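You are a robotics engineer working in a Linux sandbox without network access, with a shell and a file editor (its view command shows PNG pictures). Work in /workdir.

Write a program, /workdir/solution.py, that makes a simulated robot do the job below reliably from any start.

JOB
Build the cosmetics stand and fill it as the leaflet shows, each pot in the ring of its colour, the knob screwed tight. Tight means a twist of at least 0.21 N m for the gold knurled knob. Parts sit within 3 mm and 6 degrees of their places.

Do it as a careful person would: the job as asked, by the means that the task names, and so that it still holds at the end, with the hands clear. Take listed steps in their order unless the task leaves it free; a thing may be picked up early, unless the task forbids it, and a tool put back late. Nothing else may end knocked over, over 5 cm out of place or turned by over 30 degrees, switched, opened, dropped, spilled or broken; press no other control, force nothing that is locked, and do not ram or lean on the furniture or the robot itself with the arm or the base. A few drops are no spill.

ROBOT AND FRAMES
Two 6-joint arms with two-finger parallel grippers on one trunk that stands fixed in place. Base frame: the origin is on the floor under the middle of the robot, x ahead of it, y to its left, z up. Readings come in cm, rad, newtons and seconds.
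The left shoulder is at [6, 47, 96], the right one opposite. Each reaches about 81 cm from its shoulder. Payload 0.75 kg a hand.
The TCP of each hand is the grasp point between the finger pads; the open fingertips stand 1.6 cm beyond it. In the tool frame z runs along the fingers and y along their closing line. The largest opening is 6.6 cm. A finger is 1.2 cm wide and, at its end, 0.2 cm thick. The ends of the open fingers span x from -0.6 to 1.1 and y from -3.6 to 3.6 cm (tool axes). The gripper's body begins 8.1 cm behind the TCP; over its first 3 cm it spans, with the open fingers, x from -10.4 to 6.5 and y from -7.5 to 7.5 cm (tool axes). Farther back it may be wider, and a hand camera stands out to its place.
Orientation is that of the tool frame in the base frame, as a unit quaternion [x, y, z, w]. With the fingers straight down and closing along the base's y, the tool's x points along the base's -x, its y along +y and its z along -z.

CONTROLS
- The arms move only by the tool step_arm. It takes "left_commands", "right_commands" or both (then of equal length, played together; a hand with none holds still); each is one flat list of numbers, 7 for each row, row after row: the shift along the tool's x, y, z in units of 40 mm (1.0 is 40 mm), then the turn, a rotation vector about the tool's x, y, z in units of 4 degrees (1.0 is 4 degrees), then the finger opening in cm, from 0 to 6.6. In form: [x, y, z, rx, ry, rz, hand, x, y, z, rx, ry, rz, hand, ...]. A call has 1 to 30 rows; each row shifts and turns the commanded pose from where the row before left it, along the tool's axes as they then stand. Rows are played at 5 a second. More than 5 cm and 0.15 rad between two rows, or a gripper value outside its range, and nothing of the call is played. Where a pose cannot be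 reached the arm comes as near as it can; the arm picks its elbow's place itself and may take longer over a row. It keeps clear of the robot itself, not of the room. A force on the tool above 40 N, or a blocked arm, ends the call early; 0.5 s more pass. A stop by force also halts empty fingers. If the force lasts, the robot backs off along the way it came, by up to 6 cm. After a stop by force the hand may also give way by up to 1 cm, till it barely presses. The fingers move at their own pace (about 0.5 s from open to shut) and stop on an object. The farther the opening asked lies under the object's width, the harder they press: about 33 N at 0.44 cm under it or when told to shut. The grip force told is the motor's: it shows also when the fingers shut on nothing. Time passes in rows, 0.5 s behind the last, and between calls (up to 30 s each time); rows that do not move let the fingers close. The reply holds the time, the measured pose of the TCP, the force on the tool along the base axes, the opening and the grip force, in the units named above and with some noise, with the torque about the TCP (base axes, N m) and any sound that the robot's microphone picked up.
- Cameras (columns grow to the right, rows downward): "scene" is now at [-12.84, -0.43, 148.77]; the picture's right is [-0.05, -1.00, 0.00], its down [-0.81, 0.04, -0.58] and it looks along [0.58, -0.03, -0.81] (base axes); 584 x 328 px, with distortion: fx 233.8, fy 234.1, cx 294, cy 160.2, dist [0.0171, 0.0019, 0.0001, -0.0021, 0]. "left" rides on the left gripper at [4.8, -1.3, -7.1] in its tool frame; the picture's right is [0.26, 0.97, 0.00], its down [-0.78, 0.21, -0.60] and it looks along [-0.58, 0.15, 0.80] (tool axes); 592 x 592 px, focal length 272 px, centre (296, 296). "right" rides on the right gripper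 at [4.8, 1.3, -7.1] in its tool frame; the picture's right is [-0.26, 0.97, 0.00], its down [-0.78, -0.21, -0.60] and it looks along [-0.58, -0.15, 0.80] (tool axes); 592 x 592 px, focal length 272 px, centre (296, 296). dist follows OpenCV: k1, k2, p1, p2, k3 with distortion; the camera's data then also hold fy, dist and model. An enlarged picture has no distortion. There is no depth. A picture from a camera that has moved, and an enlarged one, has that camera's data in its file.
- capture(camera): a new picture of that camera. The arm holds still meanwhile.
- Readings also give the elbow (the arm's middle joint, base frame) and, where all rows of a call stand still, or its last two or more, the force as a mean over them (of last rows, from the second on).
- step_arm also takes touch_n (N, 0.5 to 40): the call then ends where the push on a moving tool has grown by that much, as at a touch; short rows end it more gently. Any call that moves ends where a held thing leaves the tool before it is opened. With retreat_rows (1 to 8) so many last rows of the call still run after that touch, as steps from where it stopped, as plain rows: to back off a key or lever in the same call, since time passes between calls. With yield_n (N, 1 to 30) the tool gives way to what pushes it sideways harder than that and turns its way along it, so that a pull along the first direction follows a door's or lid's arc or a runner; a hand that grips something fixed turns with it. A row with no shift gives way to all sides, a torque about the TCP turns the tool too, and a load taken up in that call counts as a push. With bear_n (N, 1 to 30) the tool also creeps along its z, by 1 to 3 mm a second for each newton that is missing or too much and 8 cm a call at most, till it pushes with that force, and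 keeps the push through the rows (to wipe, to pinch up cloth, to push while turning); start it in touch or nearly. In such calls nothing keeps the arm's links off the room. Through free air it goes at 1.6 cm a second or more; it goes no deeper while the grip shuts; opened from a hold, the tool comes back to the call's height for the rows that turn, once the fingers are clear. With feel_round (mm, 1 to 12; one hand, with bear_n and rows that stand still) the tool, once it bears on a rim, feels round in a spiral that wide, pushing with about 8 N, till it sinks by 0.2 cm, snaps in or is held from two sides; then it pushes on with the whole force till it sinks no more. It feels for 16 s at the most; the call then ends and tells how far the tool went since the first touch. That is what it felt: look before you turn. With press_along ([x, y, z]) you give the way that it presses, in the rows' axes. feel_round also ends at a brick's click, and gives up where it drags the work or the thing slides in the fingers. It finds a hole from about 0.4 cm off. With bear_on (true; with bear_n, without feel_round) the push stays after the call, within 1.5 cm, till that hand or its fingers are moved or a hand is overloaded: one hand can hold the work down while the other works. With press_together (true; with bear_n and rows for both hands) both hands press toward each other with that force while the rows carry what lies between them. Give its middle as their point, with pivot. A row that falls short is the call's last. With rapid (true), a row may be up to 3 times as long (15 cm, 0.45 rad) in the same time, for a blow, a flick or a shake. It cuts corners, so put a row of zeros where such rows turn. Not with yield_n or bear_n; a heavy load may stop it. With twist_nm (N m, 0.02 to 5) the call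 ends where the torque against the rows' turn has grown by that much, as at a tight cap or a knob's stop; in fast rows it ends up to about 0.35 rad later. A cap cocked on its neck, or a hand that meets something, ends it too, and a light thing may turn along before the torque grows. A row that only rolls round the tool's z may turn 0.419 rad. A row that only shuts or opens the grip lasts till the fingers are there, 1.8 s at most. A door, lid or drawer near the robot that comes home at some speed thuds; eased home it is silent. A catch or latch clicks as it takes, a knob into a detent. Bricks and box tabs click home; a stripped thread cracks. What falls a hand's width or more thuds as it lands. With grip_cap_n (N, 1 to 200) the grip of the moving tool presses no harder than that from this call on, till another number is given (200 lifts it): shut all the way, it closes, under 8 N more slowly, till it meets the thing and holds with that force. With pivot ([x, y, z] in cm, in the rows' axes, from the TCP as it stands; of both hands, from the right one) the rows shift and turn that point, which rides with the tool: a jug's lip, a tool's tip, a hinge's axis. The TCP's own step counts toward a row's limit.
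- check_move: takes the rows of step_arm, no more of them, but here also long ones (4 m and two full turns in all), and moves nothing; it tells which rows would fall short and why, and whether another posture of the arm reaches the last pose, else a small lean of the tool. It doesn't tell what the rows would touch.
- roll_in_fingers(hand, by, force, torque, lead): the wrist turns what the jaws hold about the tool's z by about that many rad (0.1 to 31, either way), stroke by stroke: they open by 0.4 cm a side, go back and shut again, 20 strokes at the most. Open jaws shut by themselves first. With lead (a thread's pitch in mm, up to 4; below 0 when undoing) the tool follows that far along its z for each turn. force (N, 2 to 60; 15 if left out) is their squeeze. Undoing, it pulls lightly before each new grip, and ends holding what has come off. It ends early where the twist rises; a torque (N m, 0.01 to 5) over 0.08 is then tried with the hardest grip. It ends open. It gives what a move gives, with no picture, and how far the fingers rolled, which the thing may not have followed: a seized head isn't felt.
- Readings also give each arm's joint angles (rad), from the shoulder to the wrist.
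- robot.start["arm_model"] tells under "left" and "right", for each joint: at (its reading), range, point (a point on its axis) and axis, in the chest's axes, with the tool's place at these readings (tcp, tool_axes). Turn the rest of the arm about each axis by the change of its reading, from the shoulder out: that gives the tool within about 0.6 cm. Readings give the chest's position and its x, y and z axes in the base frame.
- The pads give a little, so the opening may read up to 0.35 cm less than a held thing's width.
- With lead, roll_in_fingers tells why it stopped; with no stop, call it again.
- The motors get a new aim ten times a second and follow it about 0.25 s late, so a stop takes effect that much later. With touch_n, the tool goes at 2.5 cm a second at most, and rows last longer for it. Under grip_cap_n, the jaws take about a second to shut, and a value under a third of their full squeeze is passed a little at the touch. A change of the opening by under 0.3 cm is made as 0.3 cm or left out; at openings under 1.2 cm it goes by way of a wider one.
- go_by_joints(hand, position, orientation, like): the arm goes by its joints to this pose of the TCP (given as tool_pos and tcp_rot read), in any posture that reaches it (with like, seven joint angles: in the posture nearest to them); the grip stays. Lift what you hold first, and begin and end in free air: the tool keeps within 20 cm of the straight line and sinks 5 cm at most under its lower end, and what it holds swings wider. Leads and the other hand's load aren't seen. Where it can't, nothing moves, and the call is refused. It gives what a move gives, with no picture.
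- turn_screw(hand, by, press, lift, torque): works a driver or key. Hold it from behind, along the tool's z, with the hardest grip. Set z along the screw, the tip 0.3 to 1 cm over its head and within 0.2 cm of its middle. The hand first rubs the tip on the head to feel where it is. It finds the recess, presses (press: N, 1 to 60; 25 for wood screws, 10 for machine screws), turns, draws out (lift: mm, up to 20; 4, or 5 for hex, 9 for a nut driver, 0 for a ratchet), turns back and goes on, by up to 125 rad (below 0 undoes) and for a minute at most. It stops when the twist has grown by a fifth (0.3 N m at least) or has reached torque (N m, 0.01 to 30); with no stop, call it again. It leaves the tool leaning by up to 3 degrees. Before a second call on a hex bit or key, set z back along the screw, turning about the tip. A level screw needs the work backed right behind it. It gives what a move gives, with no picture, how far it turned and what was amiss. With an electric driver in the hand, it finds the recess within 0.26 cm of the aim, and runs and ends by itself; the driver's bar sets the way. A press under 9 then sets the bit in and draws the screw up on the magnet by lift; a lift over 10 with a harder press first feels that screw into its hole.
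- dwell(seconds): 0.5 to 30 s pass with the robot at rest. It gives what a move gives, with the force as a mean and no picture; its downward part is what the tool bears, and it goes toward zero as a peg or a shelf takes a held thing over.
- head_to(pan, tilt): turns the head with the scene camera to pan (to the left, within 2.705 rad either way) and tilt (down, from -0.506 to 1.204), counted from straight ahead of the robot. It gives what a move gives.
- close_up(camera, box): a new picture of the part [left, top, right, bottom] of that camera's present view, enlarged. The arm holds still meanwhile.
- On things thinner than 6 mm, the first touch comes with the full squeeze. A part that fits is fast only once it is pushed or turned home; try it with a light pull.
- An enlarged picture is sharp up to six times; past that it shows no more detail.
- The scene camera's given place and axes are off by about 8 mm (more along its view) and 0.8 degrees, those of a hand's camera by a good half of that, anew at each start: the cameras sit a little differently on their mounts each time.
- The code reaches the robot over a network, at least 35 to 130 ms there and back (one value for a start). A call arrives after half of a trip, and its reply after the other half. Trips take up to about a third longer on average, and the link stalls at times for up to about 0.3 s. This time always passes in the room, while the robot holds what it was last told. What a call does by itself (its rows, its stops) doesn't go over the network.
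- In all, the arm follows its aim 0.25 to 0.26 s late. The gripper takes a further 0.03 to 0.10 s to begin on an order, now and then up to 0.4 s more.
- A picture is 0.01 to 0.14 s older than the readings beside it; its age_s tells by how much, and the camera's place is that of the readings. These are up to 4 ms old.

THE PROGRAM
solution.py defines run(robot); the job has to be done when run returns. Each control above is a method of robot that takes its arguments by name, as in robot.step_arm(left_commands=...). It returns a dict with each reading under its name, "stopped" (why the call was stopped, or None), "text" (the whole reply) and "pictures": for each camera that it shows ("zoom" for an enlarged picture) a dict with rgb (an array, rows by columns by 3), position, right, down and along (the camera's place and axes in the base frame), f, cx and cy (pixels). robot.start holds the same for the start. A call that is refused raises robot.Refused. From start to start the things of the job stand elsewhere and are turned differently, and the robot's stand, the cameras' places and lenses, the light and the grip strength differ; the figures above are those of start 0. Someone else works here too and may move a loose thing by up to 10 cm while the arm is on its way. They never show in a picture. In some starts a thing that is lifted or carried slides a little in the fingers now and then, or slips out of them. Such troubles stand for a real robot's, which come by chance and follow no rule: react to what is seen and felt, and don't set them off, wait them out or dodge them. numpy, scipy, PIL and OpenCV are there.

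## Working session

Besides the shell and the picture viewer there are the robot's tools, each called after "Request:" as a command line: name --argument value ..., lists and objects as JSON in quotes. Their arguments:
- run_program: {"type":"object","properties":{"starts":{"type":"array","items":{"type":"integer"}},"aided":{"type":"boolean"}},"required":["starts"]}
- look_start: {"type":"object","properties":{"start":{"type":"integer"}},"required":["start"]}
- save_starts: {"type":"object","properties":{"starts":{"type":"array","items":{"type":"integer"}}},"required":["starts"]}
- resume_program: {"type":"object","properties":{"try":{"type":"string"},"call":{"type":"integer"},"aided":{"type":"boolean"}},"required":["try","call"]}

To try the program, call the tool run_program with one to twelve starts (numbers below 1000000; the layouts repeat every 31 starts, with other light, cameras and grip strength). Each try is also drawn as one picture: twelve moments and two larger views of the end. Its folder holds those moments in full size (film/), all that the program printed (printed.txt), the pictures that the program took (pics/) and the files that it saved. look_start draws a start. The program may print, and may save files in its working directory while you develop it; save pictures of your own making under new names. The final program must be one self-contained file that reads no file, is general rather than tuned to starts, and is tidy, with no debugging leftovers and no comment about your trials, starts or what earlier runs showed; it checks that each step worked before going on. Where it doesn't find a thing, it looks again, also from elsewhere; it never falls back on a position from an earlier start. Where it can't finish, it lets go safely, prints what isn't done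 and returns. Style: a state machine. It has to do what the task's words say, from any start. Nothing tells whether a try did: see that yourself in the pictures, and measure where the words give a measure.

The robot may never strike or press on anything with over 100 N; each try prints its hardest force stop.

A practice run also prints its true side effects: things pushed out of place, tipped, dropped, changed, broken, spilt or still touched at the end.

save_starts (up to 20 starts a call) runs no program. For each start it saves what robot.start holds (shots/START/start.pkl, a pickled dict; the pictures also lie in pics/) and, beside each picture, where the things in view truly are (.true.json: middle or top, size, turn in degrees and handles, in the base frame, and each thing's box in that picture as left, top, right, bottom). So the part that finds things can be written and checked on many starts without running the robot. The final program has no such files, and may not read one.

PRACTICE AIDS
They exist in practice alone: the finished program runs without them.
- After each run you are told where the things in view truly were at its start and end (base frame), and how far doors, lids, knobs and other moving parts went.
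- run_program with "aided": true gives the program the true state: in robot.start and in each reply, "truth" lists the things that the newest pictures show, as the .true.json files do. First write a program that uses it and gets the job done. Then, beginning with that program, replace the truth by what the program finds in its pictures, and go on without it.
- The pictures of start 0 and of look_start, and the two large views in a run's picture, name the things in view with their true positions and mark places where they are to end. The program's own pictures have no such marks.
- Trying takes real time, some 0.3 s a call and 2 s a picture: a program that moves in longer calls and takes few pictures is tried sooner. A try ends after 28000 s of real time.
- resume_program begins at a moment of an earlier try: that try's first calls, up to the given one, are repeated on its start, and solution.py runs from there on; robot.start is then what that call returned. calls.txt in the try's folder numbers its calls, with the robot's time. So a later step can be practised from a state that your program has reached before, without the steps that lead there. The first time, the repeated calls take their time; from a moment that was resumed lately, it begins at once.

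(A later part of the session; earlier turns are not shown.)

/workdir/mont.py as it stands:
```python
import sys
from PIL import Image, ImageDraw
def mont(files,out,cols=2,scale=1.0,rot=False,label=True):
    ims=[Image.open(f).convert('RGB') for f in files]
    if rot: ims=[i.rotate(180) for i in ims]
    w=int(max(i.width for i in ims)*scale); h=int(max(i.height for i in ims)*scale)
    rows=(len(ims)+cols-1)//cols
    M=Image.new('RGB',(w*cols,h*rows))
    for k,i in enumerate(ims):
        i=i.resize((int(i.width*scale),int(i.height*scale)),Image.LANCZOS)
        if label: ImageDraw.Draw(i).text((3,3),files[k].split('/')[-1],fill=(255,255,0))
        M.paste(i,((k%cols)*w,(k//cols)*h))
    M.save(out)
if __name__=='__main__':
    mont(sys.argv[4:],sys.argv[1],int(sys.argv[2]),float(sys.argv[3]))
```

```bash
mkdir -p /workdir/dev; cd /workdir; cat > dev/lib0.py <<'E'
import numpy as np, pickle, time, os
from scipy.spatial.transform import Rotation as Rot
from scipy.spatial.transform import Slerp
SH={'left':np.array([6,47,96.]),'right':np.array([6,-47,96.])}
def T(R=None,p=None):
    M=np.eye(4)
    if R is not None: M[:3,:3]=R
    if p is not None: M[:3,3]=p
    return M
def inv(M):
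    R=M[:3,:3].T
    return T(R,-R@M[:3,3])
def toolR(az,tilt,flip=False):
    a,t=np.radians(az),np.radians(tilt)
    z=np.array([np.sin(t)*np.cos(a),np.sin(t)*np.sin(a),-np.cos(t)])
    y=np.array([-np.sin(a),np.cos(a),0])*(-1 if flip else 1)
    return np.stack([np.cross(y,z),y,z],1)
class Arm:
    def __init__(s,robot,side):
        s.robot=robot; s.side=side; s.r=robot.start
        s.cmd=s.pose(); s.grip=s.r[side+'_gripper_width']; s.n=0
    def pose(s):
        return T(Rot.from_quat(s.r[s.side+'_tcp_rot']).as_matrix(),s.r[s.side+'_tool_pos'])
    def q(s): return np.array(s.r[s.side+'_joint angles'])[[0,1,3,4,5,6]]
    def F(s): return np.array(s.r.get(s.side+'_mean force',s.r[s.side+'_wrist_force']))
    def rows(s,poses,grip):
        out=[];c=s.cmd
        for P in poses:
            D=inv(c)@P
            out+=list(D[:3,3]/4)+list(Rot.from_matrix(D[:3,:3]).as_rotvec()/np.radians(4))+[grip]
            c=P
        return [float(x) for x in out]
    def play(s,poses,grip=None,**k):
        if grip is not None: s.grip=grip
        for i in range(0,len(poses),30):
            ch=poses[i:i+30]
            s.r=s.robot.step_arm(**{s.side+'_commands':s.rows(ch,s.grip)},**k)
            s.cmd=ch[-1]
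            if s.r['stopped']: print('STOP',s.r['stopped']); break
        return s.r
    def go(s,P,step=3.0,rstep=0.13,grip=None,**k):
        A=s.cmd
        rv=Rot.from_matrix(A[:3,:3].T@P[:3,:3]).as_rotvec()
        n=int(max(1,np.ceil(np.linalg.norm(P[:3,3]-A[:3,3])/step),np.ceil(np.linalg.norm(rv)/rstep)))
        poses=[T(A[:3,:3]@Rot.from_rotvec(rv*i/n).as_matrix(),A[:3,3]+(P[:3,3]-A[:3,3])*i/n) for i in range(1,n+1)]
        return s.play(poses,grip,**k)
    def jgo(s,P,like=None):
        k={} if like is None else {'like':like}
        s.r=s.robot.go_by_joints(hand=s.side,position=[float(x) for x in P[:3,3]],orientation=[float(x) for x in Rot.from_matrix(P[:3,:3]).as_quat()],**k)
        s.cmd=P.copy(); return s.r
    def hand(s,g,n=4,**k):
        return s.play([s.cmd]*n,g,**k)
    def show(s,tag=''):
        P=s.pose(); e=Rot.from_matrix(P[:3,:3]@s.cmd[:3,:3].T).as_rotvec()
        print(tag,s.side,'t',s.r['time'],'p',P[:3,3].round(2),'err',(P[:3,3]-s.cmd[:3,3]).round(2),np.degrees(e).round(1),'q',s.q().round(2),'F',s.F().round(1),'w',s.r[s.side+'_gripper_width'],s.r[s.side+'_grip_force'],s.r['stopped'] or '')
def project(pic,X):
    X=np.asarray(X,float)-pic['position']
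    z=X@pic['along']
    return np.stack([pic['cx']+pic['f']*(X@pic['right'])/z,pic['cy']+pic['f']*(X@pic['down'])/z],-1)
class Shots:
    def __init__(s,robot): s.robot=robot; s.all={}
    def keep(s,name,pic,arm=None):
        d=dict(pic)
        if arm is not None: d['tool']=arm.pose(); d['q']=arm.q(); d['w']=arm.r[arm.side+'_gripper_width']
        s.all[name]=d
        pickle.dump(d,open(name+'.pkl','wb'))
        from PIL import Image
        Image.fromarray(np.asarray(pic['rgb'])).save(name+'.png')
        return d
    def cap(s,name,cam,arm=None):
        return s.keep(name,s.robot.capture(camera=cam)['pictures'][cam],arm)
    def zoom(s,name,cam,box,arm=None):
        return s.keep(name,s.robot.close_up(camera=cam,box=[float(b) for b in box])['pictures']['zoom'],arm)
    def at(s,name,cam,full,X,size,arm=None):
        u=project(full,X); z=(np.asarray(X)-full['position'])@full['along']
        h=full['f']*size/z/2; H,W=full['rgb'].shape[:2]
        hx=h*W/H
        box=[max(0,u[0]-hx),max(0,u[1]-h),min(W,u[0]+hx),min(H,u[1]+h)]
        return s.zoom(name,cam,box,arm)
E
cat > solution.py <<'E'
import sys; sys.path.insert(0,'/workdir/dev')
from lib0 import *
def run(robot):
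    L=Arm(robot,'left'); R=Arm(robot,'right'); S=Shots(robot)
    robot.head_to(pan=0.3,tilt=0.9)
    # views of the gripper
    cam=np.array([-12.84,-0.43,148.77])
    p=np.array([35,20,104.]); v=(p-cam)/np.linalg.norm(p-cam)
    rgt=np.cross(v,[0,0,1]); rgt/=np.linalg.norm(rgt); dn=np.cross(v,rgt)
    for name,z,y in [('g_side',rgt,v),('g_front',rgt,-dn),('g_back',rgt,dn),('g_side2',rgt,-v)]:
        P=T(np.stack([np.cross(y,z),y,z],1),p+rgt*8)
        try: L.jgo(P)
        except robot.Refused as e: print(name,e); continue
        L.show(name)
        f=S.cap(name+'_f','scene',L); S.at(name,'scene',f,p,26,L)
        S.cap(name+'_hand','left',L)
        if name=='g_front':
            for w in (4,2,0):
                L.hand(w); S.at(name+str(w),'scene',f,p+rgt*3,14,L); S.cap(name+'_hand%d'%w,'left',L)
            L.hand(6.6)
        if name=='g_side':
            S.at(name+'_z','scene',f,p+rgt*3,14,L)
E
cat > rp.sh <<'E'
#!/bin/bash
# latest run dir
ls -d /workdir/runs/* | sort -V | tail -${1:-1} | head -1
E
chmod +x rp.sh
```

```text
(no output)
```

Request:
run_program --starts '[0]'

```text
start 0: the program ran to its end; ended at 27 s after 28 calls; force stops 0; side effects: none; picture: runs/004_start0/film.png
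truly, at the start (base frame, cm): cream stand foot middle [53.0, 0.8, 85.3], turned -90.0 degrees; grooved cream column middle [33.5, -10.9, 77.5], turned -56.0 degrees; small green pot middle [42.1, -43.9, 76.1], turned -174.0 degrees; pink divider middle [60.0, -14.2, 78.0], turned 0.0 degrees; red lipstick middle [34.4, -23.0, 77.6], turned -51.0 degrees; small blue pot middle [39.8, -32.1, 77.1], turned -166.0 degrees; pink divider middle [60.0, -18.2, 78.0], turned 0.0 degrees; red lipstick middle [53.4, -21.6, 78.6], turned 158.0 degrees; small yellow pot middle [37.0, 1.3, 77.1], turned 24.0 degrees; pink divider middle [60.0, -22.2, 78.0], turned 0.0 degrees; red lipstick middle [62.3, -41.4, 77.6], turned 100.0 degrees; small purple pot middle [50.0, -28.5, 77.1], turned -101.0 degrees; pink divider middle [60.0, -26.2, 78.0], turned 0.0 degrees; red lipstick middle [42.0, -21.3, 78.6], turned -35.0 degrees; cream lipstick tray middle [64.0, 33.4, 76.3], turned 35.0 degrees; gold spacer middle [53.3, -11.7, 78.3], turned -80.0 degrees
truly, at the end (base frame, cm): cream stand foot middle [53.0, 0.8, 85.3], turned -90.0 degrees; grooved cream column middle [33.5, -10.9, 77.5], turned -56.0 degrees; small green pot middle [42.1, -43.9, 76.1], turned -174.0 degrees; pink divider middle [60.0, -14.2, 78.0], turned 0.0 degrees; red lipstick middle [34.4, -23.0, 77.6], turned -51.0 degrees; small blue pot middle [39.8, -32.1, 77.1], turned -166.0 degrees; pink divider middle [60.0, -18.2, 78.0], turned 0.0 degrees; red lipstick middle [53.4, -21.6, 78.6], turned 158.0 degrees; small yellow pot middle [37.0, 1.3, 77.1], turned 24.0 degrees; pink divider middle [60.0, -22.2, 78.0], turned 0.0 degrees; red lipstick middle [62.3, -41.4, 77.6], turned 100.0 degrees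; small purple pot middle [50.0, -28.5, 77.1], turned -101.0 degrees; pink divider middle [60.0, -26.2, 78.0], turned 0.0 degrees; red lipstick middle [42.0, -21.3, 78.6], turned -35.0 degrees; cream lipstick tray middle [64.0, 33.4, 76.3], turned 35.0 degrees; gold spacer middle [53.3, -11.7, 78.3], turned -80.0 degrees
g_side left t 5.0 p [ 38.21  12.48 102.77] err [ 0.07 -0.16 -1.23] [1.3 1.3 0. ] q [ 0.58  0.1   2.3  -0.75 -0.94  1.21] F [ 7.6 -6.4 -4.6] w 6.6 0.1 
g_front left t 8.0 p [ 38.26  12.53 102.87] err [ 0.12 -0.11 -1.13] [1.  1.1 0.1] q [ 0.58  0.09  2.3  -0.75 -0.94 -0.37] F [ 6.5 -4.8 -3.7] w 6.6 0.0 
g_back left t 21.3 p [ 38.11  12.6  102.86] err [-0.03 -0.04 -1.14] [ 1.1  1.1 -0.1] q [ 0.58  0.09  2.3  -0.75 -0.94  2.78] F [ 3.2 -2.8 -2.6] w 6.6 0.0 
g_side2 left t 26.3 p [ 38.14  12.63 102.95] err [-0.   -0.01 -1.05] [ 0.9  1.2 -0.1] q [ 0.58  0.09  2.3  -0.75 -0.95 -1.94] F [ 3.4 -2.  -1.5] w 6.6 0.0
```

```bash
cd /workdir; D=$(./rp.sh); cat $D/printed.txt; cd $D; python3 /workdir/mont.py /workdir/v/a.png 2 1.45 $(ls g_side.png g_front.png g_back.png g_side2.png g_side_z.png g_front0.png g_front2.png g_front4.png)
```

```text
g_side left t 5.0 p [ 38.21  12.48 102.77] err [ 0.07 -0.16 -1.23] [1.3 1.3 0. ] q [ 0.58  0.1   2.3  -0.75 -0.94  1.21] F [ 7.6 -6.4 -4.6] w 6.6 0.1 
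g_front left t 8.0 p [ 38.26  12.53 102.87] err [ 0.12 -0.11 -1.13] [1.  1.1 0.1] q [ 0.58  0.09  2.3  -0.75 -0.94 -0.37] F [ 6.5 -4.8 -3.7] w 6.6 0.0 
g_back left t 21.3 p [ 38.11  12.6  102.86] err [-0.03 -0.04 -1.14] [ 1.1  1.1 -0.1] q [ 0.58  0.09  2.3  -0.75 -0.94  2.78] F [ 3.2 -2.8 -2.6] w 6.6 0.0 
g_side2 left t 26.3 p [ 38.14  12.63 102.95] err [-0.   -0.01 -1.05] [ 0.9  1.2 -0.1] q [ 0.58  0.09  2.3  -0.75 -0.95 -1.94] F [ 3.4 -2.  -1.5] w 6.6 0.0 
```

View /workdir/v/a.png

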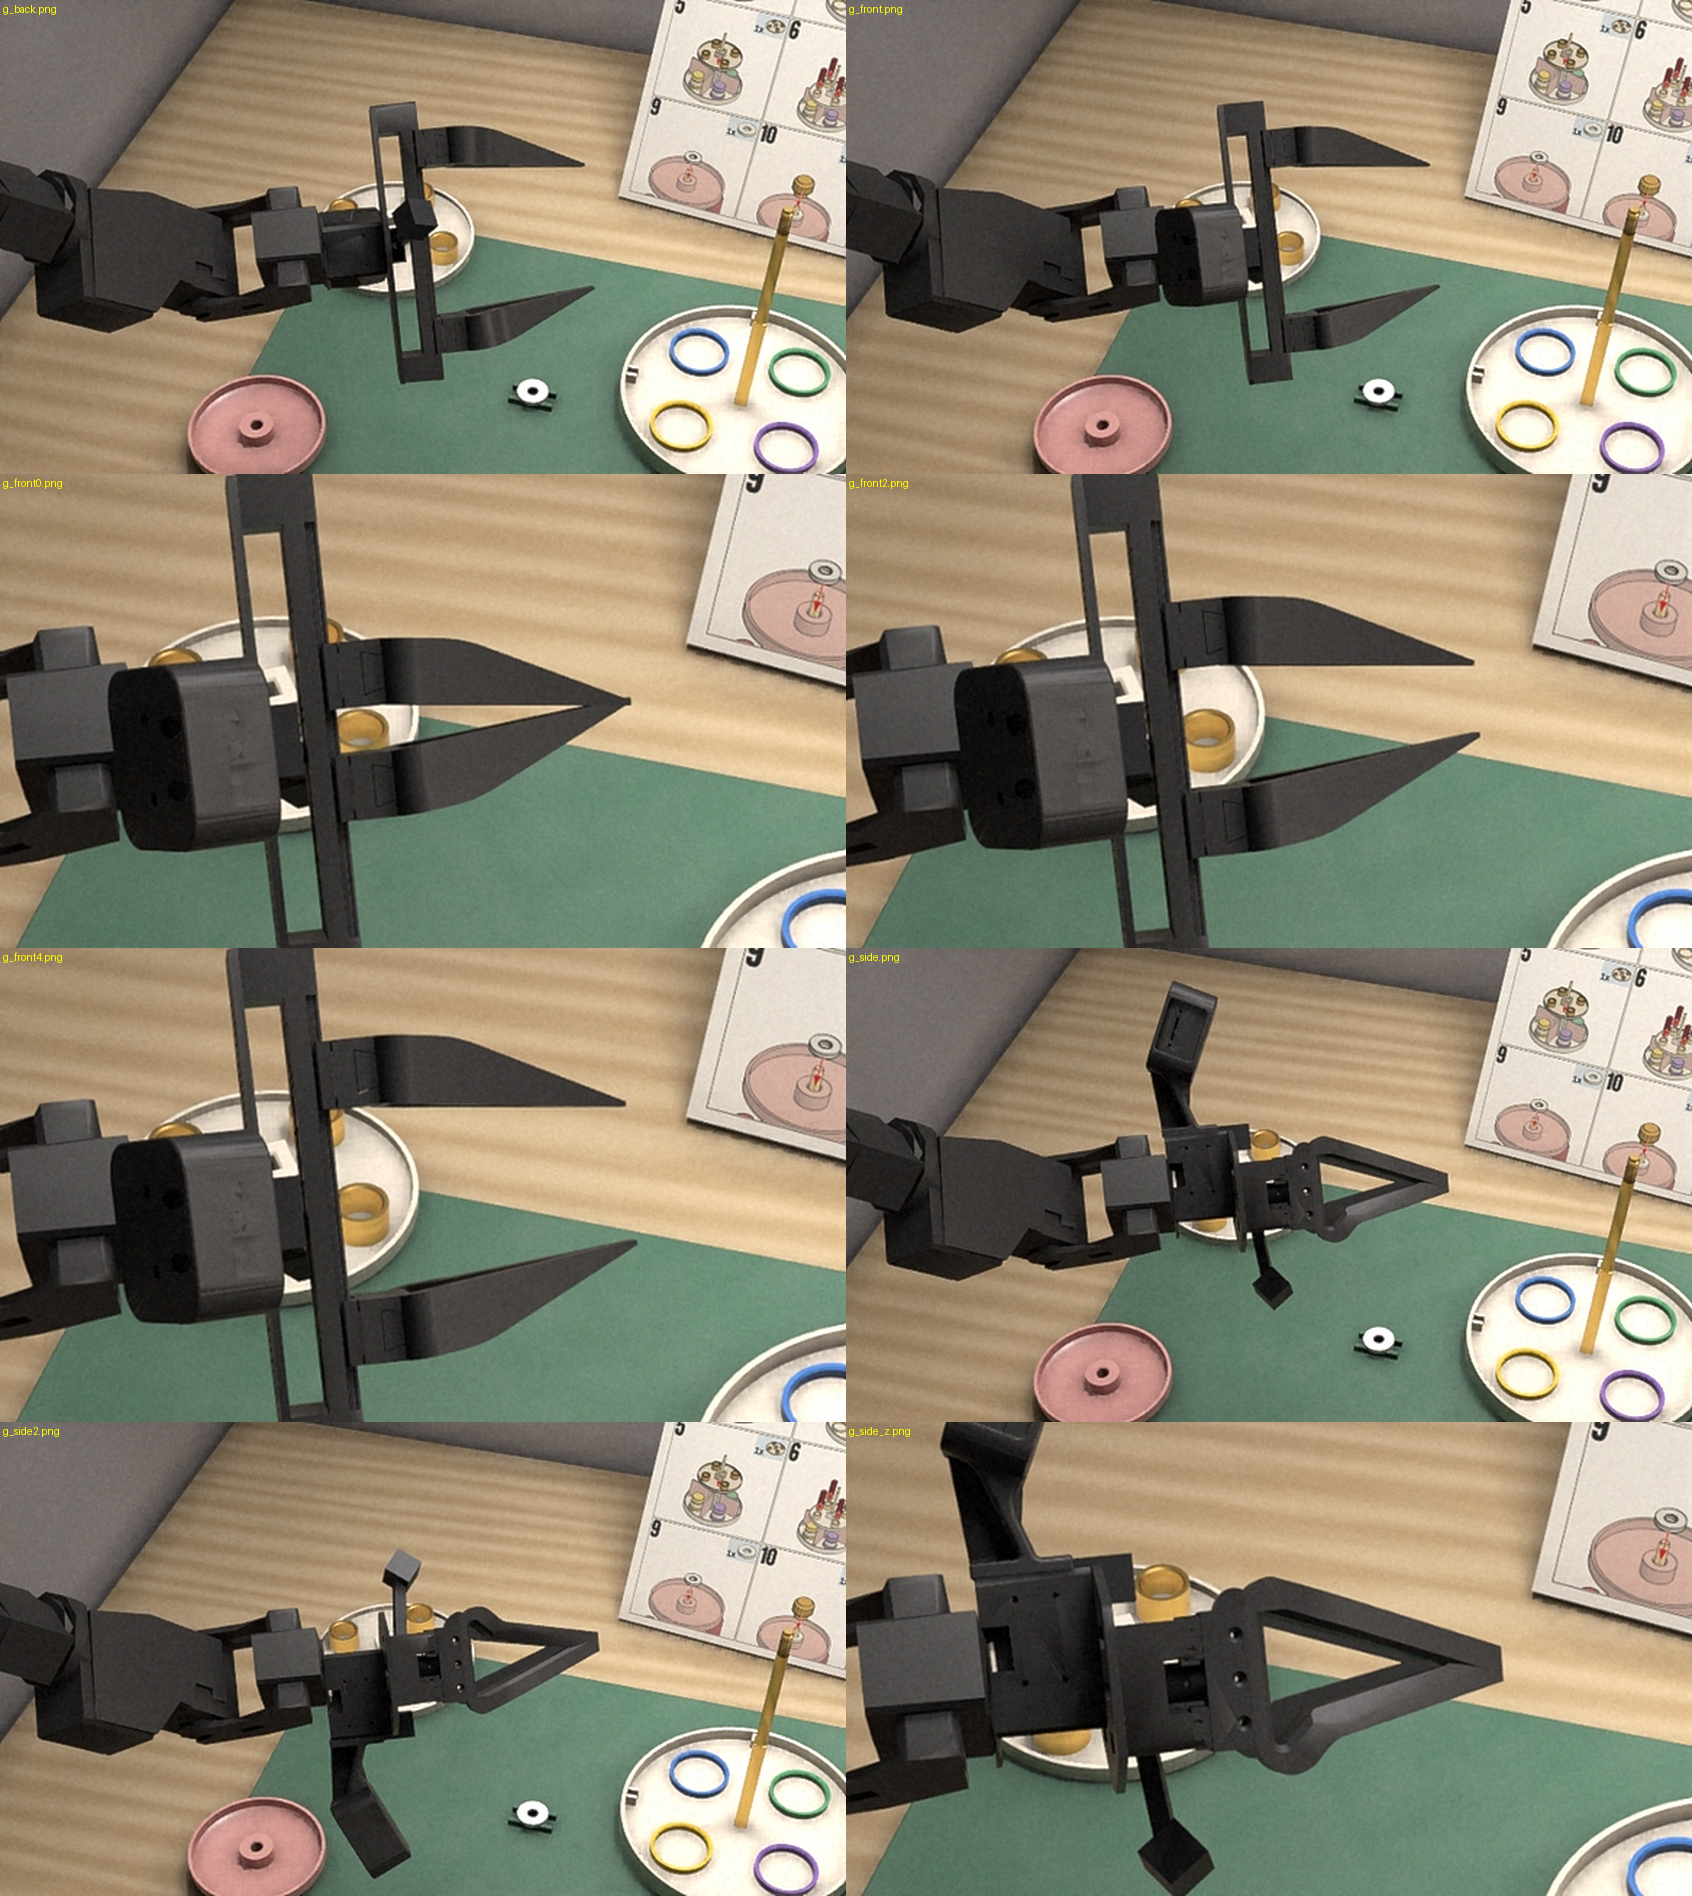

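```bash
cd /workdir; cat > dev/rect.py <<'E'
import sys; sys.path.insert(0,'/workdir/dev')
from lib0 import *
import cv2
def load(f): return pickle.load(open(f,'rb'))
def rect(pic,O,U,V,ur,vr,ppc=40,grid=1.0):
    us=np.arange(ur[0],ur[1],1/ppc); vs=np.arange(vr[0],vr[1],1/ppc)
    X=np.asarray(O)+us[None,:,None]*np.asarray(U)+vs[:,None,None]*np.asarray(V)
    uv=project(pic,X).astype(np.float32)
    im=cv2.remap(np.asarray(pic['rgb']),uv[...,0]-0.5,uv[...,1]-0.5,cv2.INTER_CUBIC)
    im=(255*(im/255.)**0.7).astype(np.uint8)
    o=im.copy()
    for u in np.arange(np.ceil(ur[0]),ur[1],grid):
        x=int(round((u-ur[0])*ppc)); cv2.line(o,(x,0),(x,im.shape[0]),(255,0,0) if u==0 else (0,255,255),1)
    for v in np.arange(np.ceil(vr[0]),vr[1],grid):
        y=int(round((v-vr[0])*ppc)); cv2.line(o,(0,y),(im.shape[1],y),(255,0,0) if v==0 else (0,255,255),1)
    im=cv2.addWeighted(im,0.75,o,0.25,0)
    for u in np.arange(np.ceil(ur[0]),ur[1],grid): cv2.putText(im,'%g'%u,(int((u-ur[0])*ppc)+2,12),0,0.4,(255,255,0))
    for v in np.arange(np.ceil(vr[0]),vr[1],grid): cv2.putText(im,'%g'%v,(2,int((v-vr[0])*ppc)-2),0,0.4,(255,255,0))
    return im
def save(im,f): cv2.imwrite(f,im[...,::-1])
E
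D=$(./rp.sh); cd $D; python3 - <<'E'
import sys; sys.path.insert(0,'/workdir/dev')
from rect import *
p=load('g_side.pkl'); M=p['tool']
a=rect(p,M[:3,3],M[:3,2],M[:3,0],(-27,3),(-12,8),40)
p=load('g_back.pkl'); M=p['tool']
b=rect(p,M[:3,3],M[:3,2],M[:3,1],(-27,3),(-9,9),40)
save(np.vstack([a,b]),'/workdir/v/a.png')
E
python3 /workdir/mont.py /workdir/v/b.png 2 1 g_front_hand.png g_front_hand4.png g_front_hand2.png g_front_hand0.png
```

```text
(no output)
```

View /workdir/v/a.png

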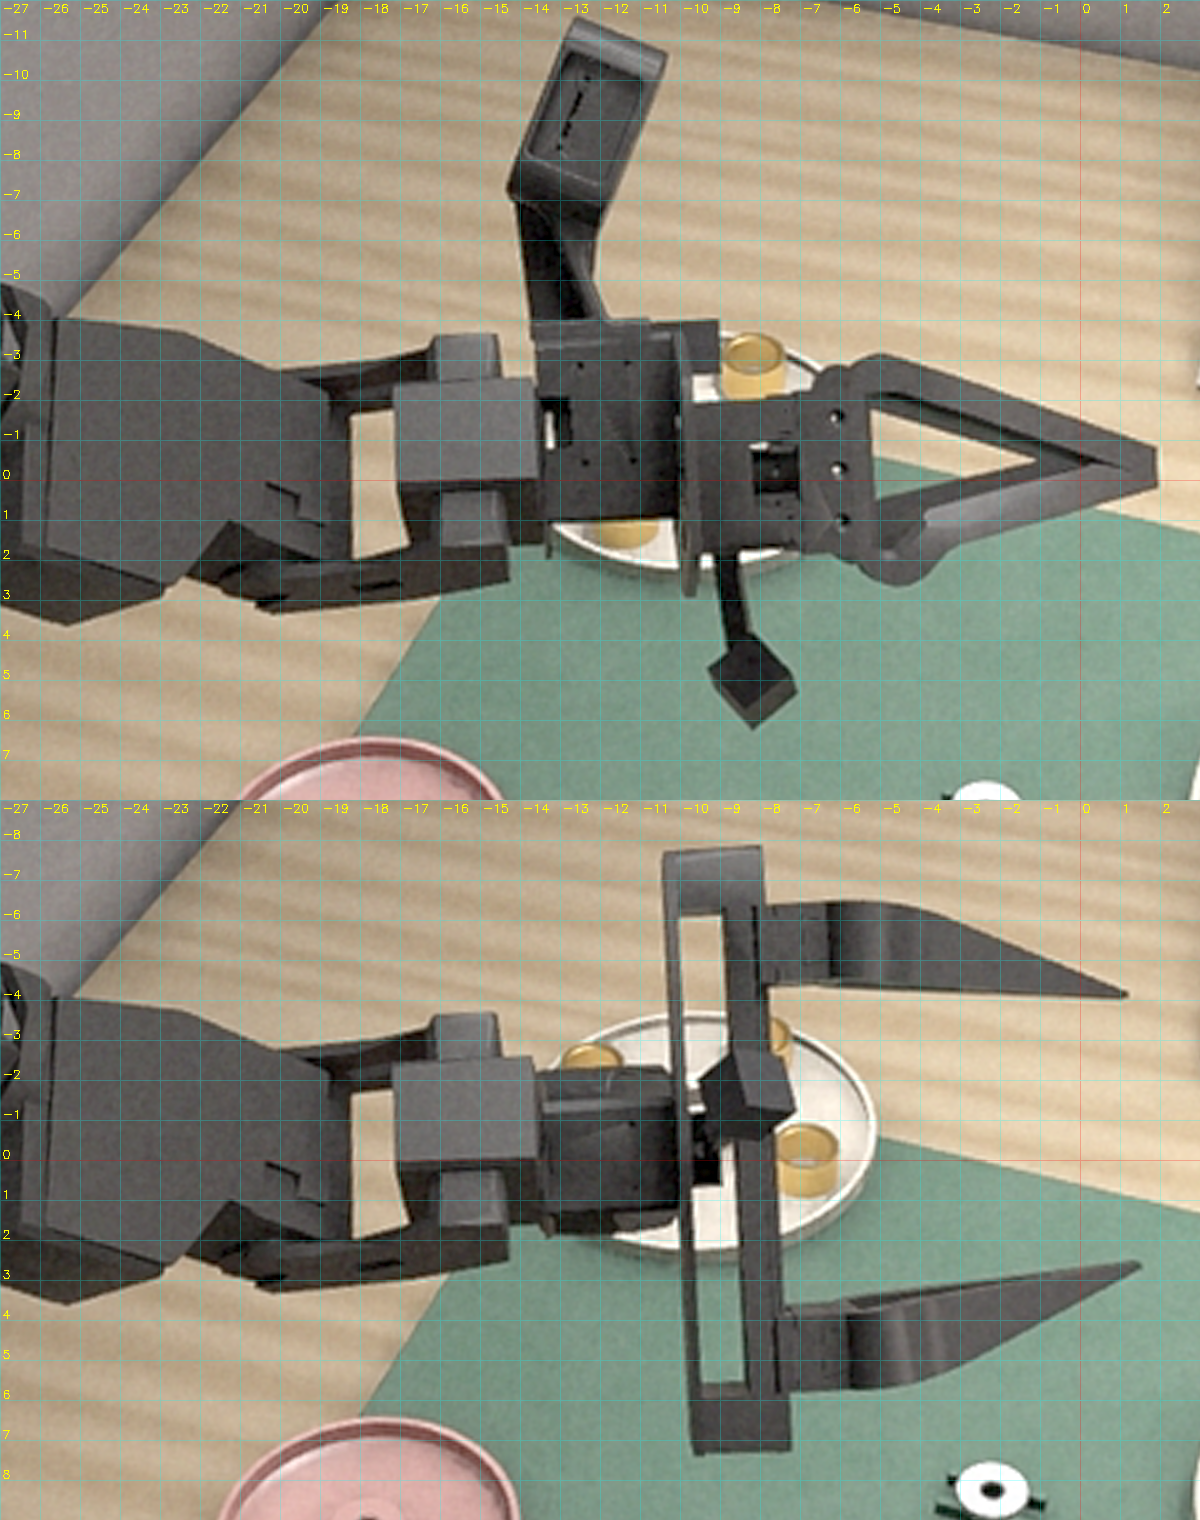

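View /workdir/v/b.png

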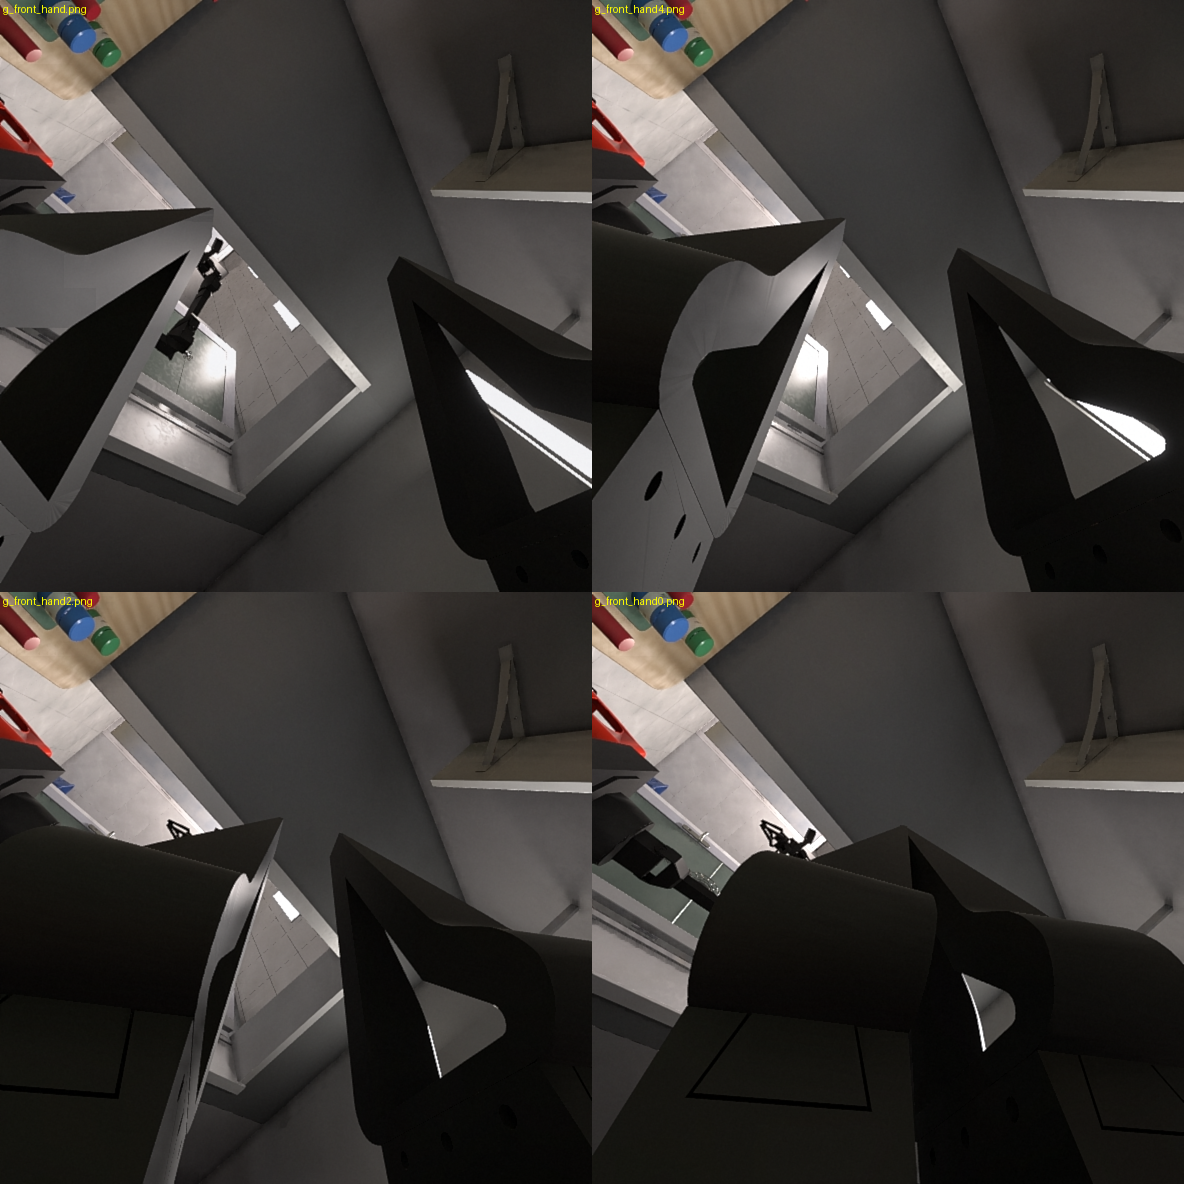

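```bash
cd /workdir; python3 - <<'E'
import sys; sys.path.insert(0,'/workdir/dev')
from rect import *
s=load('shots/3/start.pkl')
a=rect(s['pictures']['left'],[0,0,75.5],[0,-1,0],[-1,0,0],(-60,20),(-65,-10),12,5)
b=rect(s['pictures']['scene'],[0,0,75.5],[0,-1,0],[-1,0,0],(-60,55),(-80,-5),12,5)
M=np.zeros((a.shape[0]+b.shape[0],b.shape[1],3),np.uint8); M[:a.shape[0],:a.shape[1]]=a; M[a.shape[0]:]=b
save(M,'v/a.png')
E
```

```text
(no output)
```

View /workdir/v/a.png

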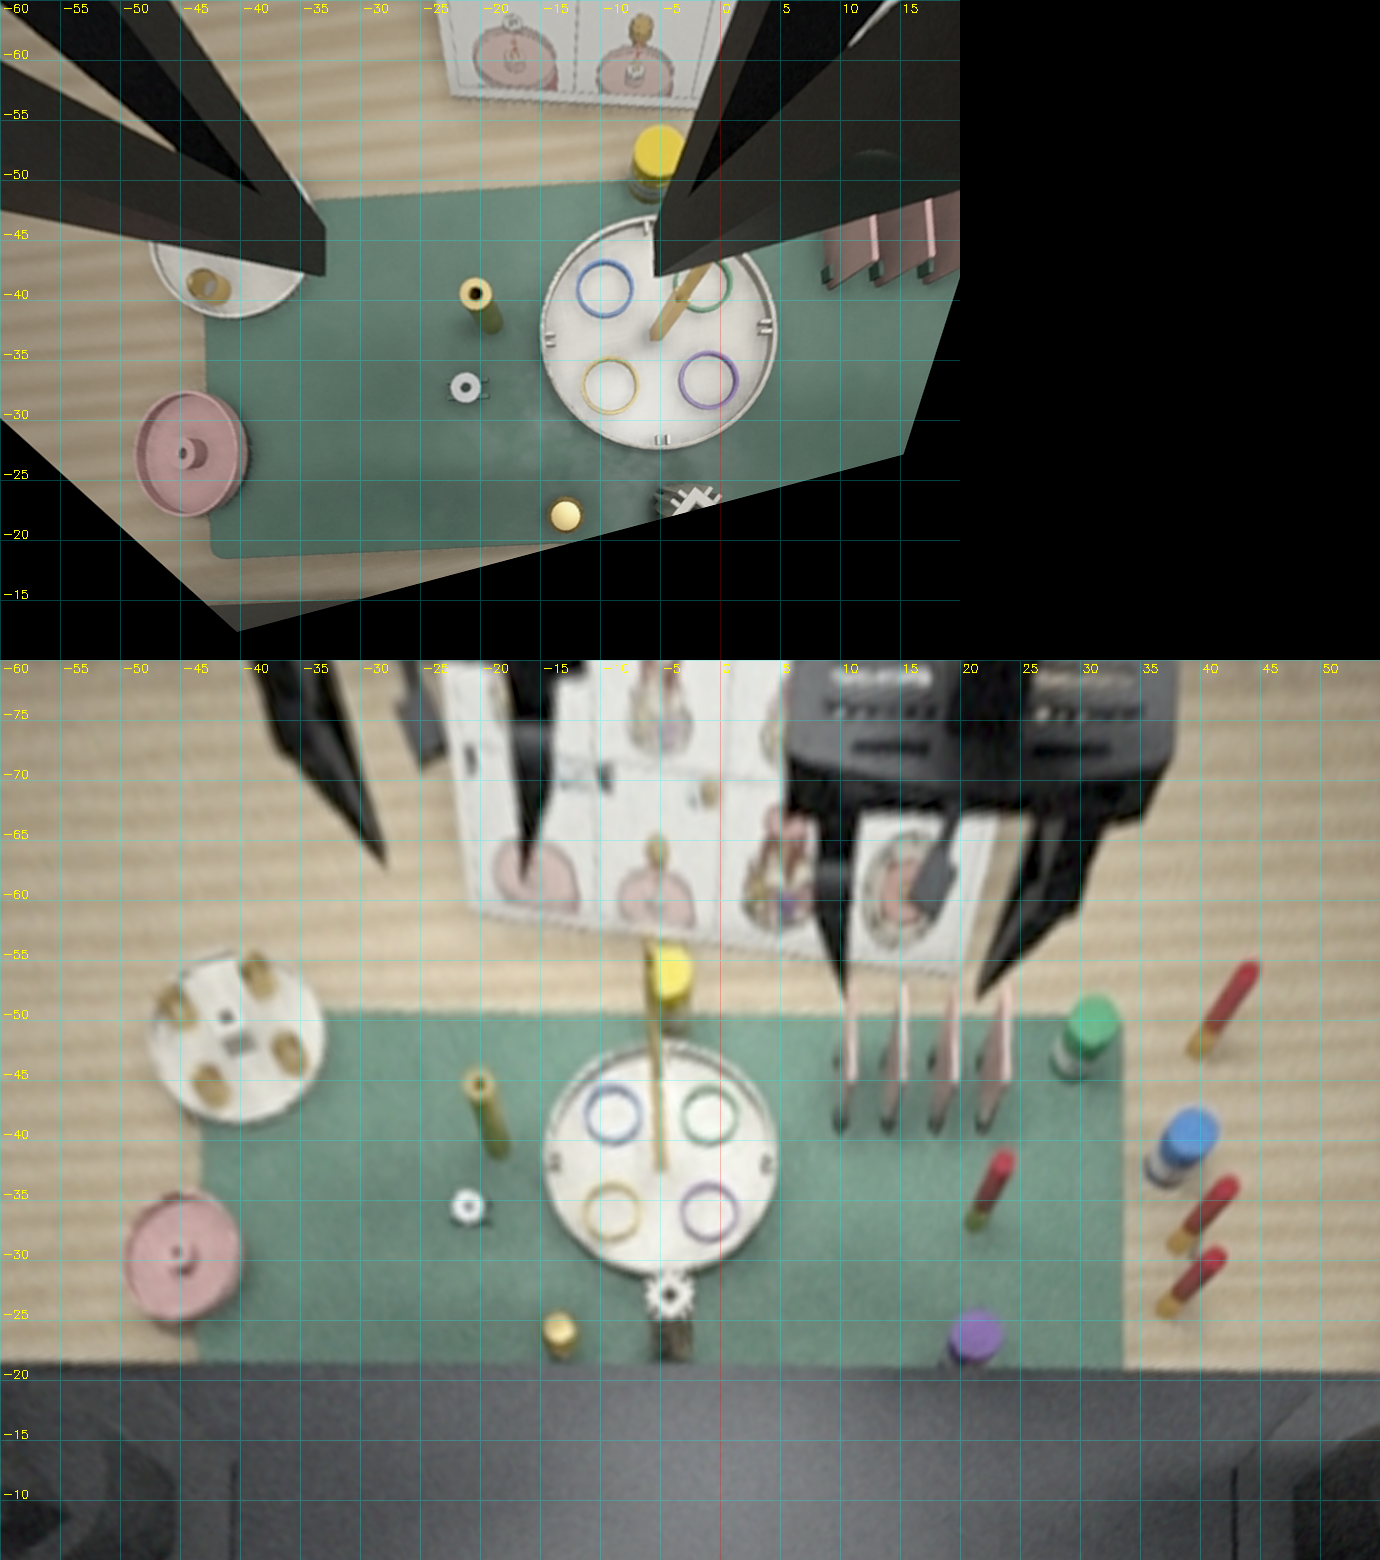

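```bash
cd /workdir; cat > solution.py <<'E'
import sys; sys.path.insert(0,'/workdir/dev')
from lib0 import *
CAM={'left':np.array([4.8,-1.3,-7.1]),'right':np.array([4.8,1.3,-7.1])}
def run(robot):
    L=Arm(robot,'left'); R=Arm(robot,'right'); S=Shots(robot)
    R.go(T(toolR(45,10),[35,-30,100]))
    def view(A,name,X,az,el,d,size,tilt=None,extra=()):
        X=np.array(X,float); a,e=np.radians([az,el])
        C=X-d*np.array([np.cos(a)*np.cos(e),np.sin(a)*np.cos(e),-np.sin(e)])
        if tilt is None: tilt=max(0,80-el)
        Rm=toolR(az,tilt); p=C-Rm@CAM[A.side]
        up=A.cmd.copy(); up[2,3]=max(up[2,3],p[2],92 if 'post' not in name else 100); A.go(up)
        A.go(T(Rm,[p[0],p[1],up[2,3]])); A.go(T(Rm,p+[0,0,0.5])); A.show(name)
        f=S.cap(name+'_f',A.side,A)
        S.at(name,A.side,f,X,size,A)
        for i,(Y,sz) in enumerate(extra): S.at(name+'_%d'%i,A.side,f,Y,sz,A)
    view(L,'wash90',[33.5,21,76],-60,88,16,6)
    view(L,'wash35',[33.5,21,76],-90,30,16,6)
    view(L,'wash36',[33.5,21,76],0,45,16,6)
    view(L,'knob90',[23,13.3,77],-70,88,16,6)
    view(L,'knob35',[23,13.3,76.5],-80,28,16,6)
    view(L,'dish90',[29.5,44.5,76.5],-10,88,16,13,extra=[([29.5,44.5,76.5],5)])
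    view(L,'dish35',[29.5,44.5,76],-90,30,20,13,extra=[([29.5,44.5,76.5],5)])
    view(L,'tray90',[48.8,41.3,77.5],-10,88,17,17,extra=[([48.8,41.3,77.5],5)])
    view(L,'tray35',[48.8,41.3,76],-10,35,22,17,extra=[([48.8,41.3,77],7)])
    view(L,'spac90',[40.2,19.6,81.6],-60,88,14,4.5)
    view(L,'spac35',[40.2,19.6,78.5],-75,28,18,9)
    view(L,'col90',[23.8,4.8,82],-75,88,14,7)
    view(L,'col35',[23.8,4.8,79],-80,35,18,10)
    view(L,'post1',[38,5.8,85],-60,35,30,30,extra=[([38,5.8,94.5],6),([38,5.8,85.5],6),([38,5.8,77],9),([38,14,76],6),([34,10,76],8)])
    view(L,'post2',[38,5.8,76],-50,80,33,26,tilt=5,extra=[([38,5.8,95.6],4),([38,14.5,76],6),([29.3,5.8,76],6),([34,9.8,76],8)])
    view(L,'ring',[35,11,76],-60,60,17,14,tilt=25,extra=[([38,14.5,76],5),([29.3,5.8,76],5),([34,9.8,76],8),([38,5.8,77],5)])
    L.go(T(toolR(-50,20),[30,30,100]))
    view(R,'pot90',[39.6,-37.2,78],0,88,17,7)
    view(R,'pot35',[47.8,-28.8,77],20,35,18,8)
    view(R,'lip35',[34.1,-20.6,78.6],60,30,18,10)
    view(R,'div90',[45,-17.2,81],30,88,16,12,extra=[([45,-17.2,81],5)])
    view(R,'div35',[45,-21.2,78],70,35,19,12,extra=[([41.5,-21.2,76],5)])
    view(R,'div36',[43,-19.2,77],10,45,19,12,extra=[([41.5,-21.2,76],5)])
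E
```

```text
(no output)
```

Request:
run_program --starts '[3]'

```text
start 3: the program crashed; ended at 35 s after 31 calls; force stops 0; side effects: none; picture: runs/005_start3/film.png
truly, at the start (base frame, cm): cream stand foot middle [38.0, 5.8, 85.3], turned -90.0 degrees; grooved cream column middle [23.8, 4.8, 78.5], turned 49.0 degrees; small green pot middle [47.8, -28.8, 77.1], turned -162.0 degrees; pink divider middle [45.0, -9.2, 78.0], turned 0.0 degrees; red lipstick middle [27.5, -37.1, 77.6], turned 8.0 degrees; small blue pot middle [39.6, -37.2, 76.1], turned -156.0 degrees; pink divider middle [45.0, -13.2, 78.0], turned 0.0 degrees; red lipstick middle [33.0, -38.1, 77.6], turned 129.0 degrees; small yellow pot middle [51.5, 5.3, 77.1], turned 155.0 degrees; pink divider middle [45.0, -17.2, 78.0], turned 0.0 degrees; red lipstick middle [49.8, -39.7, 77.6], turned -65.0 degrees; small purple pot middle [22.4, -19.6, 77.1], turned -135.0 degrees; pink divider middle [45.0, -21.2, 78.0], turned 0.0 degrees; red lipstick middle [34.1, -20.6, 78.6], turned 32.0 degrees; cream lipstick tray middle [48.8, 41.3, 76.3], turned -67.0 degrees; gold spacer middle [40.2, 19.6, 78.3], turned -124.0 degrees
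truly, at the end (base frame, cm): cream stand foot middle [38.0, 5.8, 85.3], turned -90.0 degrees; grooved cream column middle [23.8, 4.8, 78.5], turned 49.0 degrees; small green pot middle [47.8, -28.8, 77.1], turned -162.0 degrees; pink divider middle [45.0, -9.2, 78.0], turned 0.0 degrees; red lipstick middle [27.5, -37.1, 77.6], turned 8.0 degrees; small blue pot middle [39.6, -37.2, 76.1], turned -156.0 degrees; pink divider middle [45.0, -13.2, 78.0], turned 0.0 degrees; red lipstick middle [33.0, -38.1, 77.6], turned 129.0 degrees; small yellow pot middle [51.5, 5.3, 77.1], turned 155.0 degrees; pink divider middle [45.0, -17.2, 78.0], turned 0.0 degrees; red lipstick middle [49.8, -39.7, 77.6], turned -65.0 degrees; small purple pot middle [22.4, -19.6, 77.1], turned -135.0 degrees; pink divider middle [45.0, -21.2, 78.0], turned 0.0 degrees; red lipstick middle [34.1, -20.6, 78.6], turned 32.0 degrees; cream lipstick tray middle [48.8, 41.3, 76.3], turned -67.0 degrees; gold spacer middle [40.2, 19.6, 78.3], turned -124.0 degrees
wash90 left t 7.4 p [36.91 17.75 85.98] err [ 0.16 -0.23  0.59] [-0.3 -0.3 -0. ] q [ 0.76  0.38  1.74  0.    1.01 -0.29] F [ 1.4 -1.3  3.2] w 6.59 0.0 
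wash35 left t 12.4 p [35.06 25.93 84.15] err [ 0.26 -0.4   0.54] [-0.7 -0.4 -0.4] q [ 0.19  0.3   2.32  1.33  0.9  -2.48] F [ 3.2 -0.1  4.7] w 6.59 0.0 
wash36 left t 18.0 p [32.38 23.6  89.91] err [2.19 1.3  5.16] [ -5.1  -5.6 -39.9] q [ 0.71 -0.15  2.54  0.92  0.04 -0.88] F [1.3 0.  0.5] w 6.59 0.0 
knob90 left t 23.6 p [20.92 17.16 91.81] err [-4.75  7.4   5.42] [ -5.2  -5.5 -39. ] q [ 1.11 -0.04  2.13 -0.    0.93 -0.8 ] F [ 1.  -1.4  4.1] w 6.59 0.0 
knob35 left t 28.4 p [25.11 25.47 88.59] err [1.8  6.45 4.67] [ -5.2  -5.7 -39.8] q [ 0.24  0.15  2.4   1.07  1.19 -2.66] F [3.  0.6 2.4] w 6.59 0.0 
dish90 left t 34.2 p [49.61 39.19 90.11] err [15.71 -5.85  4.22] [ -5.5  -5.2 -39.3] q [ 0.13  0.34  1.66  0.12  1.08 -0.79] F [ 1.7 -0.6  3.5] w 6.59 0.2 
Traceback (most recent call last):
  File "solution.py", line 22, in run
    view(L,'dish90',[29.5,44.5,76.5],-10,88,16,13,extra=[([29.5,44.5,76.5],5)])
    ~~~~^^^^^^^^^^^^^^^^^^^^^^^^^^^^^^^^^^^^^^^^^^^^^^^^^^^^^^^^^^^^^^^^^^^^^^^
  File "solution.py", line 15, in view
    S.at(name,A.side,f,X,size,A)
    ~~~~^^^^^^^^^^^^^^^^^^^^^^^^
  File "/workdir/dev/lib0.py", line 79, in at
    return s.zoom(name,cam,box,arm)
           ~~~~~~^^^^^^^^^^^^^^^^^^
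  File "/workdir/dev/lib0.py", line 73, in zoom
    return s.keep(name,s.robot.close_up(camera=cam,box=[float(b) for b in box])['pictures']['zoom'],arm)
                       ~~~~~~~~~~~~~~~~^^^^^^^^^^^^^^^^^^^^^^^^^^^^^^^^^^^^^^^^
Refused: -546.4686029468613 is not a number from 0 to 592
```

```bash
cd /workdir; D=$(./rp.sh); cd $D; python3 /workdir/mont.py /workdir/v/a.png 4 0.72 wash90.png wash35.png wash36.png knob90.png knob35.png dish90.png dish90_0.png dish35.png tray90.png tray90_0.png tray35.png tray35_0.png spac90.png spac35.png col90.png col35.png;  python3 /workdir/mont.py /workdir/v/b.png 4 0.72 post1.png post1_?.png post2.png post2_?.png ring.png ring_?.png; python3 /workdir/mont.py /workdir/v/c.png 3 0.8 pot90.png pot35.png lip35.png div90.png div90_0.png div35.png div35_0.png div36.png div36_0.png
```

```text
Traceback (most recent call last):
  File "/workdir/mont.py", line 15, in <module>
    mont(sys.argv[4:],sys.argv[1],int(sys.argv[2]),float(sys.argv[3]))
    ~~~~^^^^^^^^^^^^^^^^^^^^^^^^^^^^^^^^^^^^^^^^^^^^^^^^^^^^^^^^^^^^^^
  File "/workdir/mont.py", line 4, in mont
    ims=[Image.open(f).convert('RGB') for f in files]
         ~~~~~~~~~~^^^
FileNotFoundError: [Errno 2] No such file or directory: 'dish90.png'
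Traceback (most recent call last):
  File "/workdir/mont.py", line 15, in <module>
    mont(sys.argv[4:],sys.argv[1],int(sys.argv[2]),float(sys.argv[3]))
    ~~~~^^^^^^^^^^^^^^^^^^^^^^^^^^^^^^^^^^^^^^^^^^^^^^^^^^^^^^^^^^^^^^
  File "/workdir/mont.py", line 4, in mont
    ims=[Image.open(f).convert('RGB') for f in files]
         ~~~~~~~~~~^^^
FileNotFoundError: [Errno 2] No such file or directory: 'post1.png'
Traceback (most recent call last):
  File "/workdir/mont.py", line 15, in <module>
    mont(sys.argv[4:],sys.argv[1],int(sys.argv[2]),float(sys.argv[3]))
    ~~~~^^^^^^^^^^^^^^^^^^^^^^^^^^^^^^^^^^^^^^^^^^^^^^^^^^^^^^^^^^^^^^
  File "/workdir/mont.py", line 4, in mont
    ims=[Image.open(f).convert('RGB') for f in files]
         ~~~~~~~~~~^^^
FileNotFoundError: [Errno 2] No such file or directory: 'pot90.png'
```

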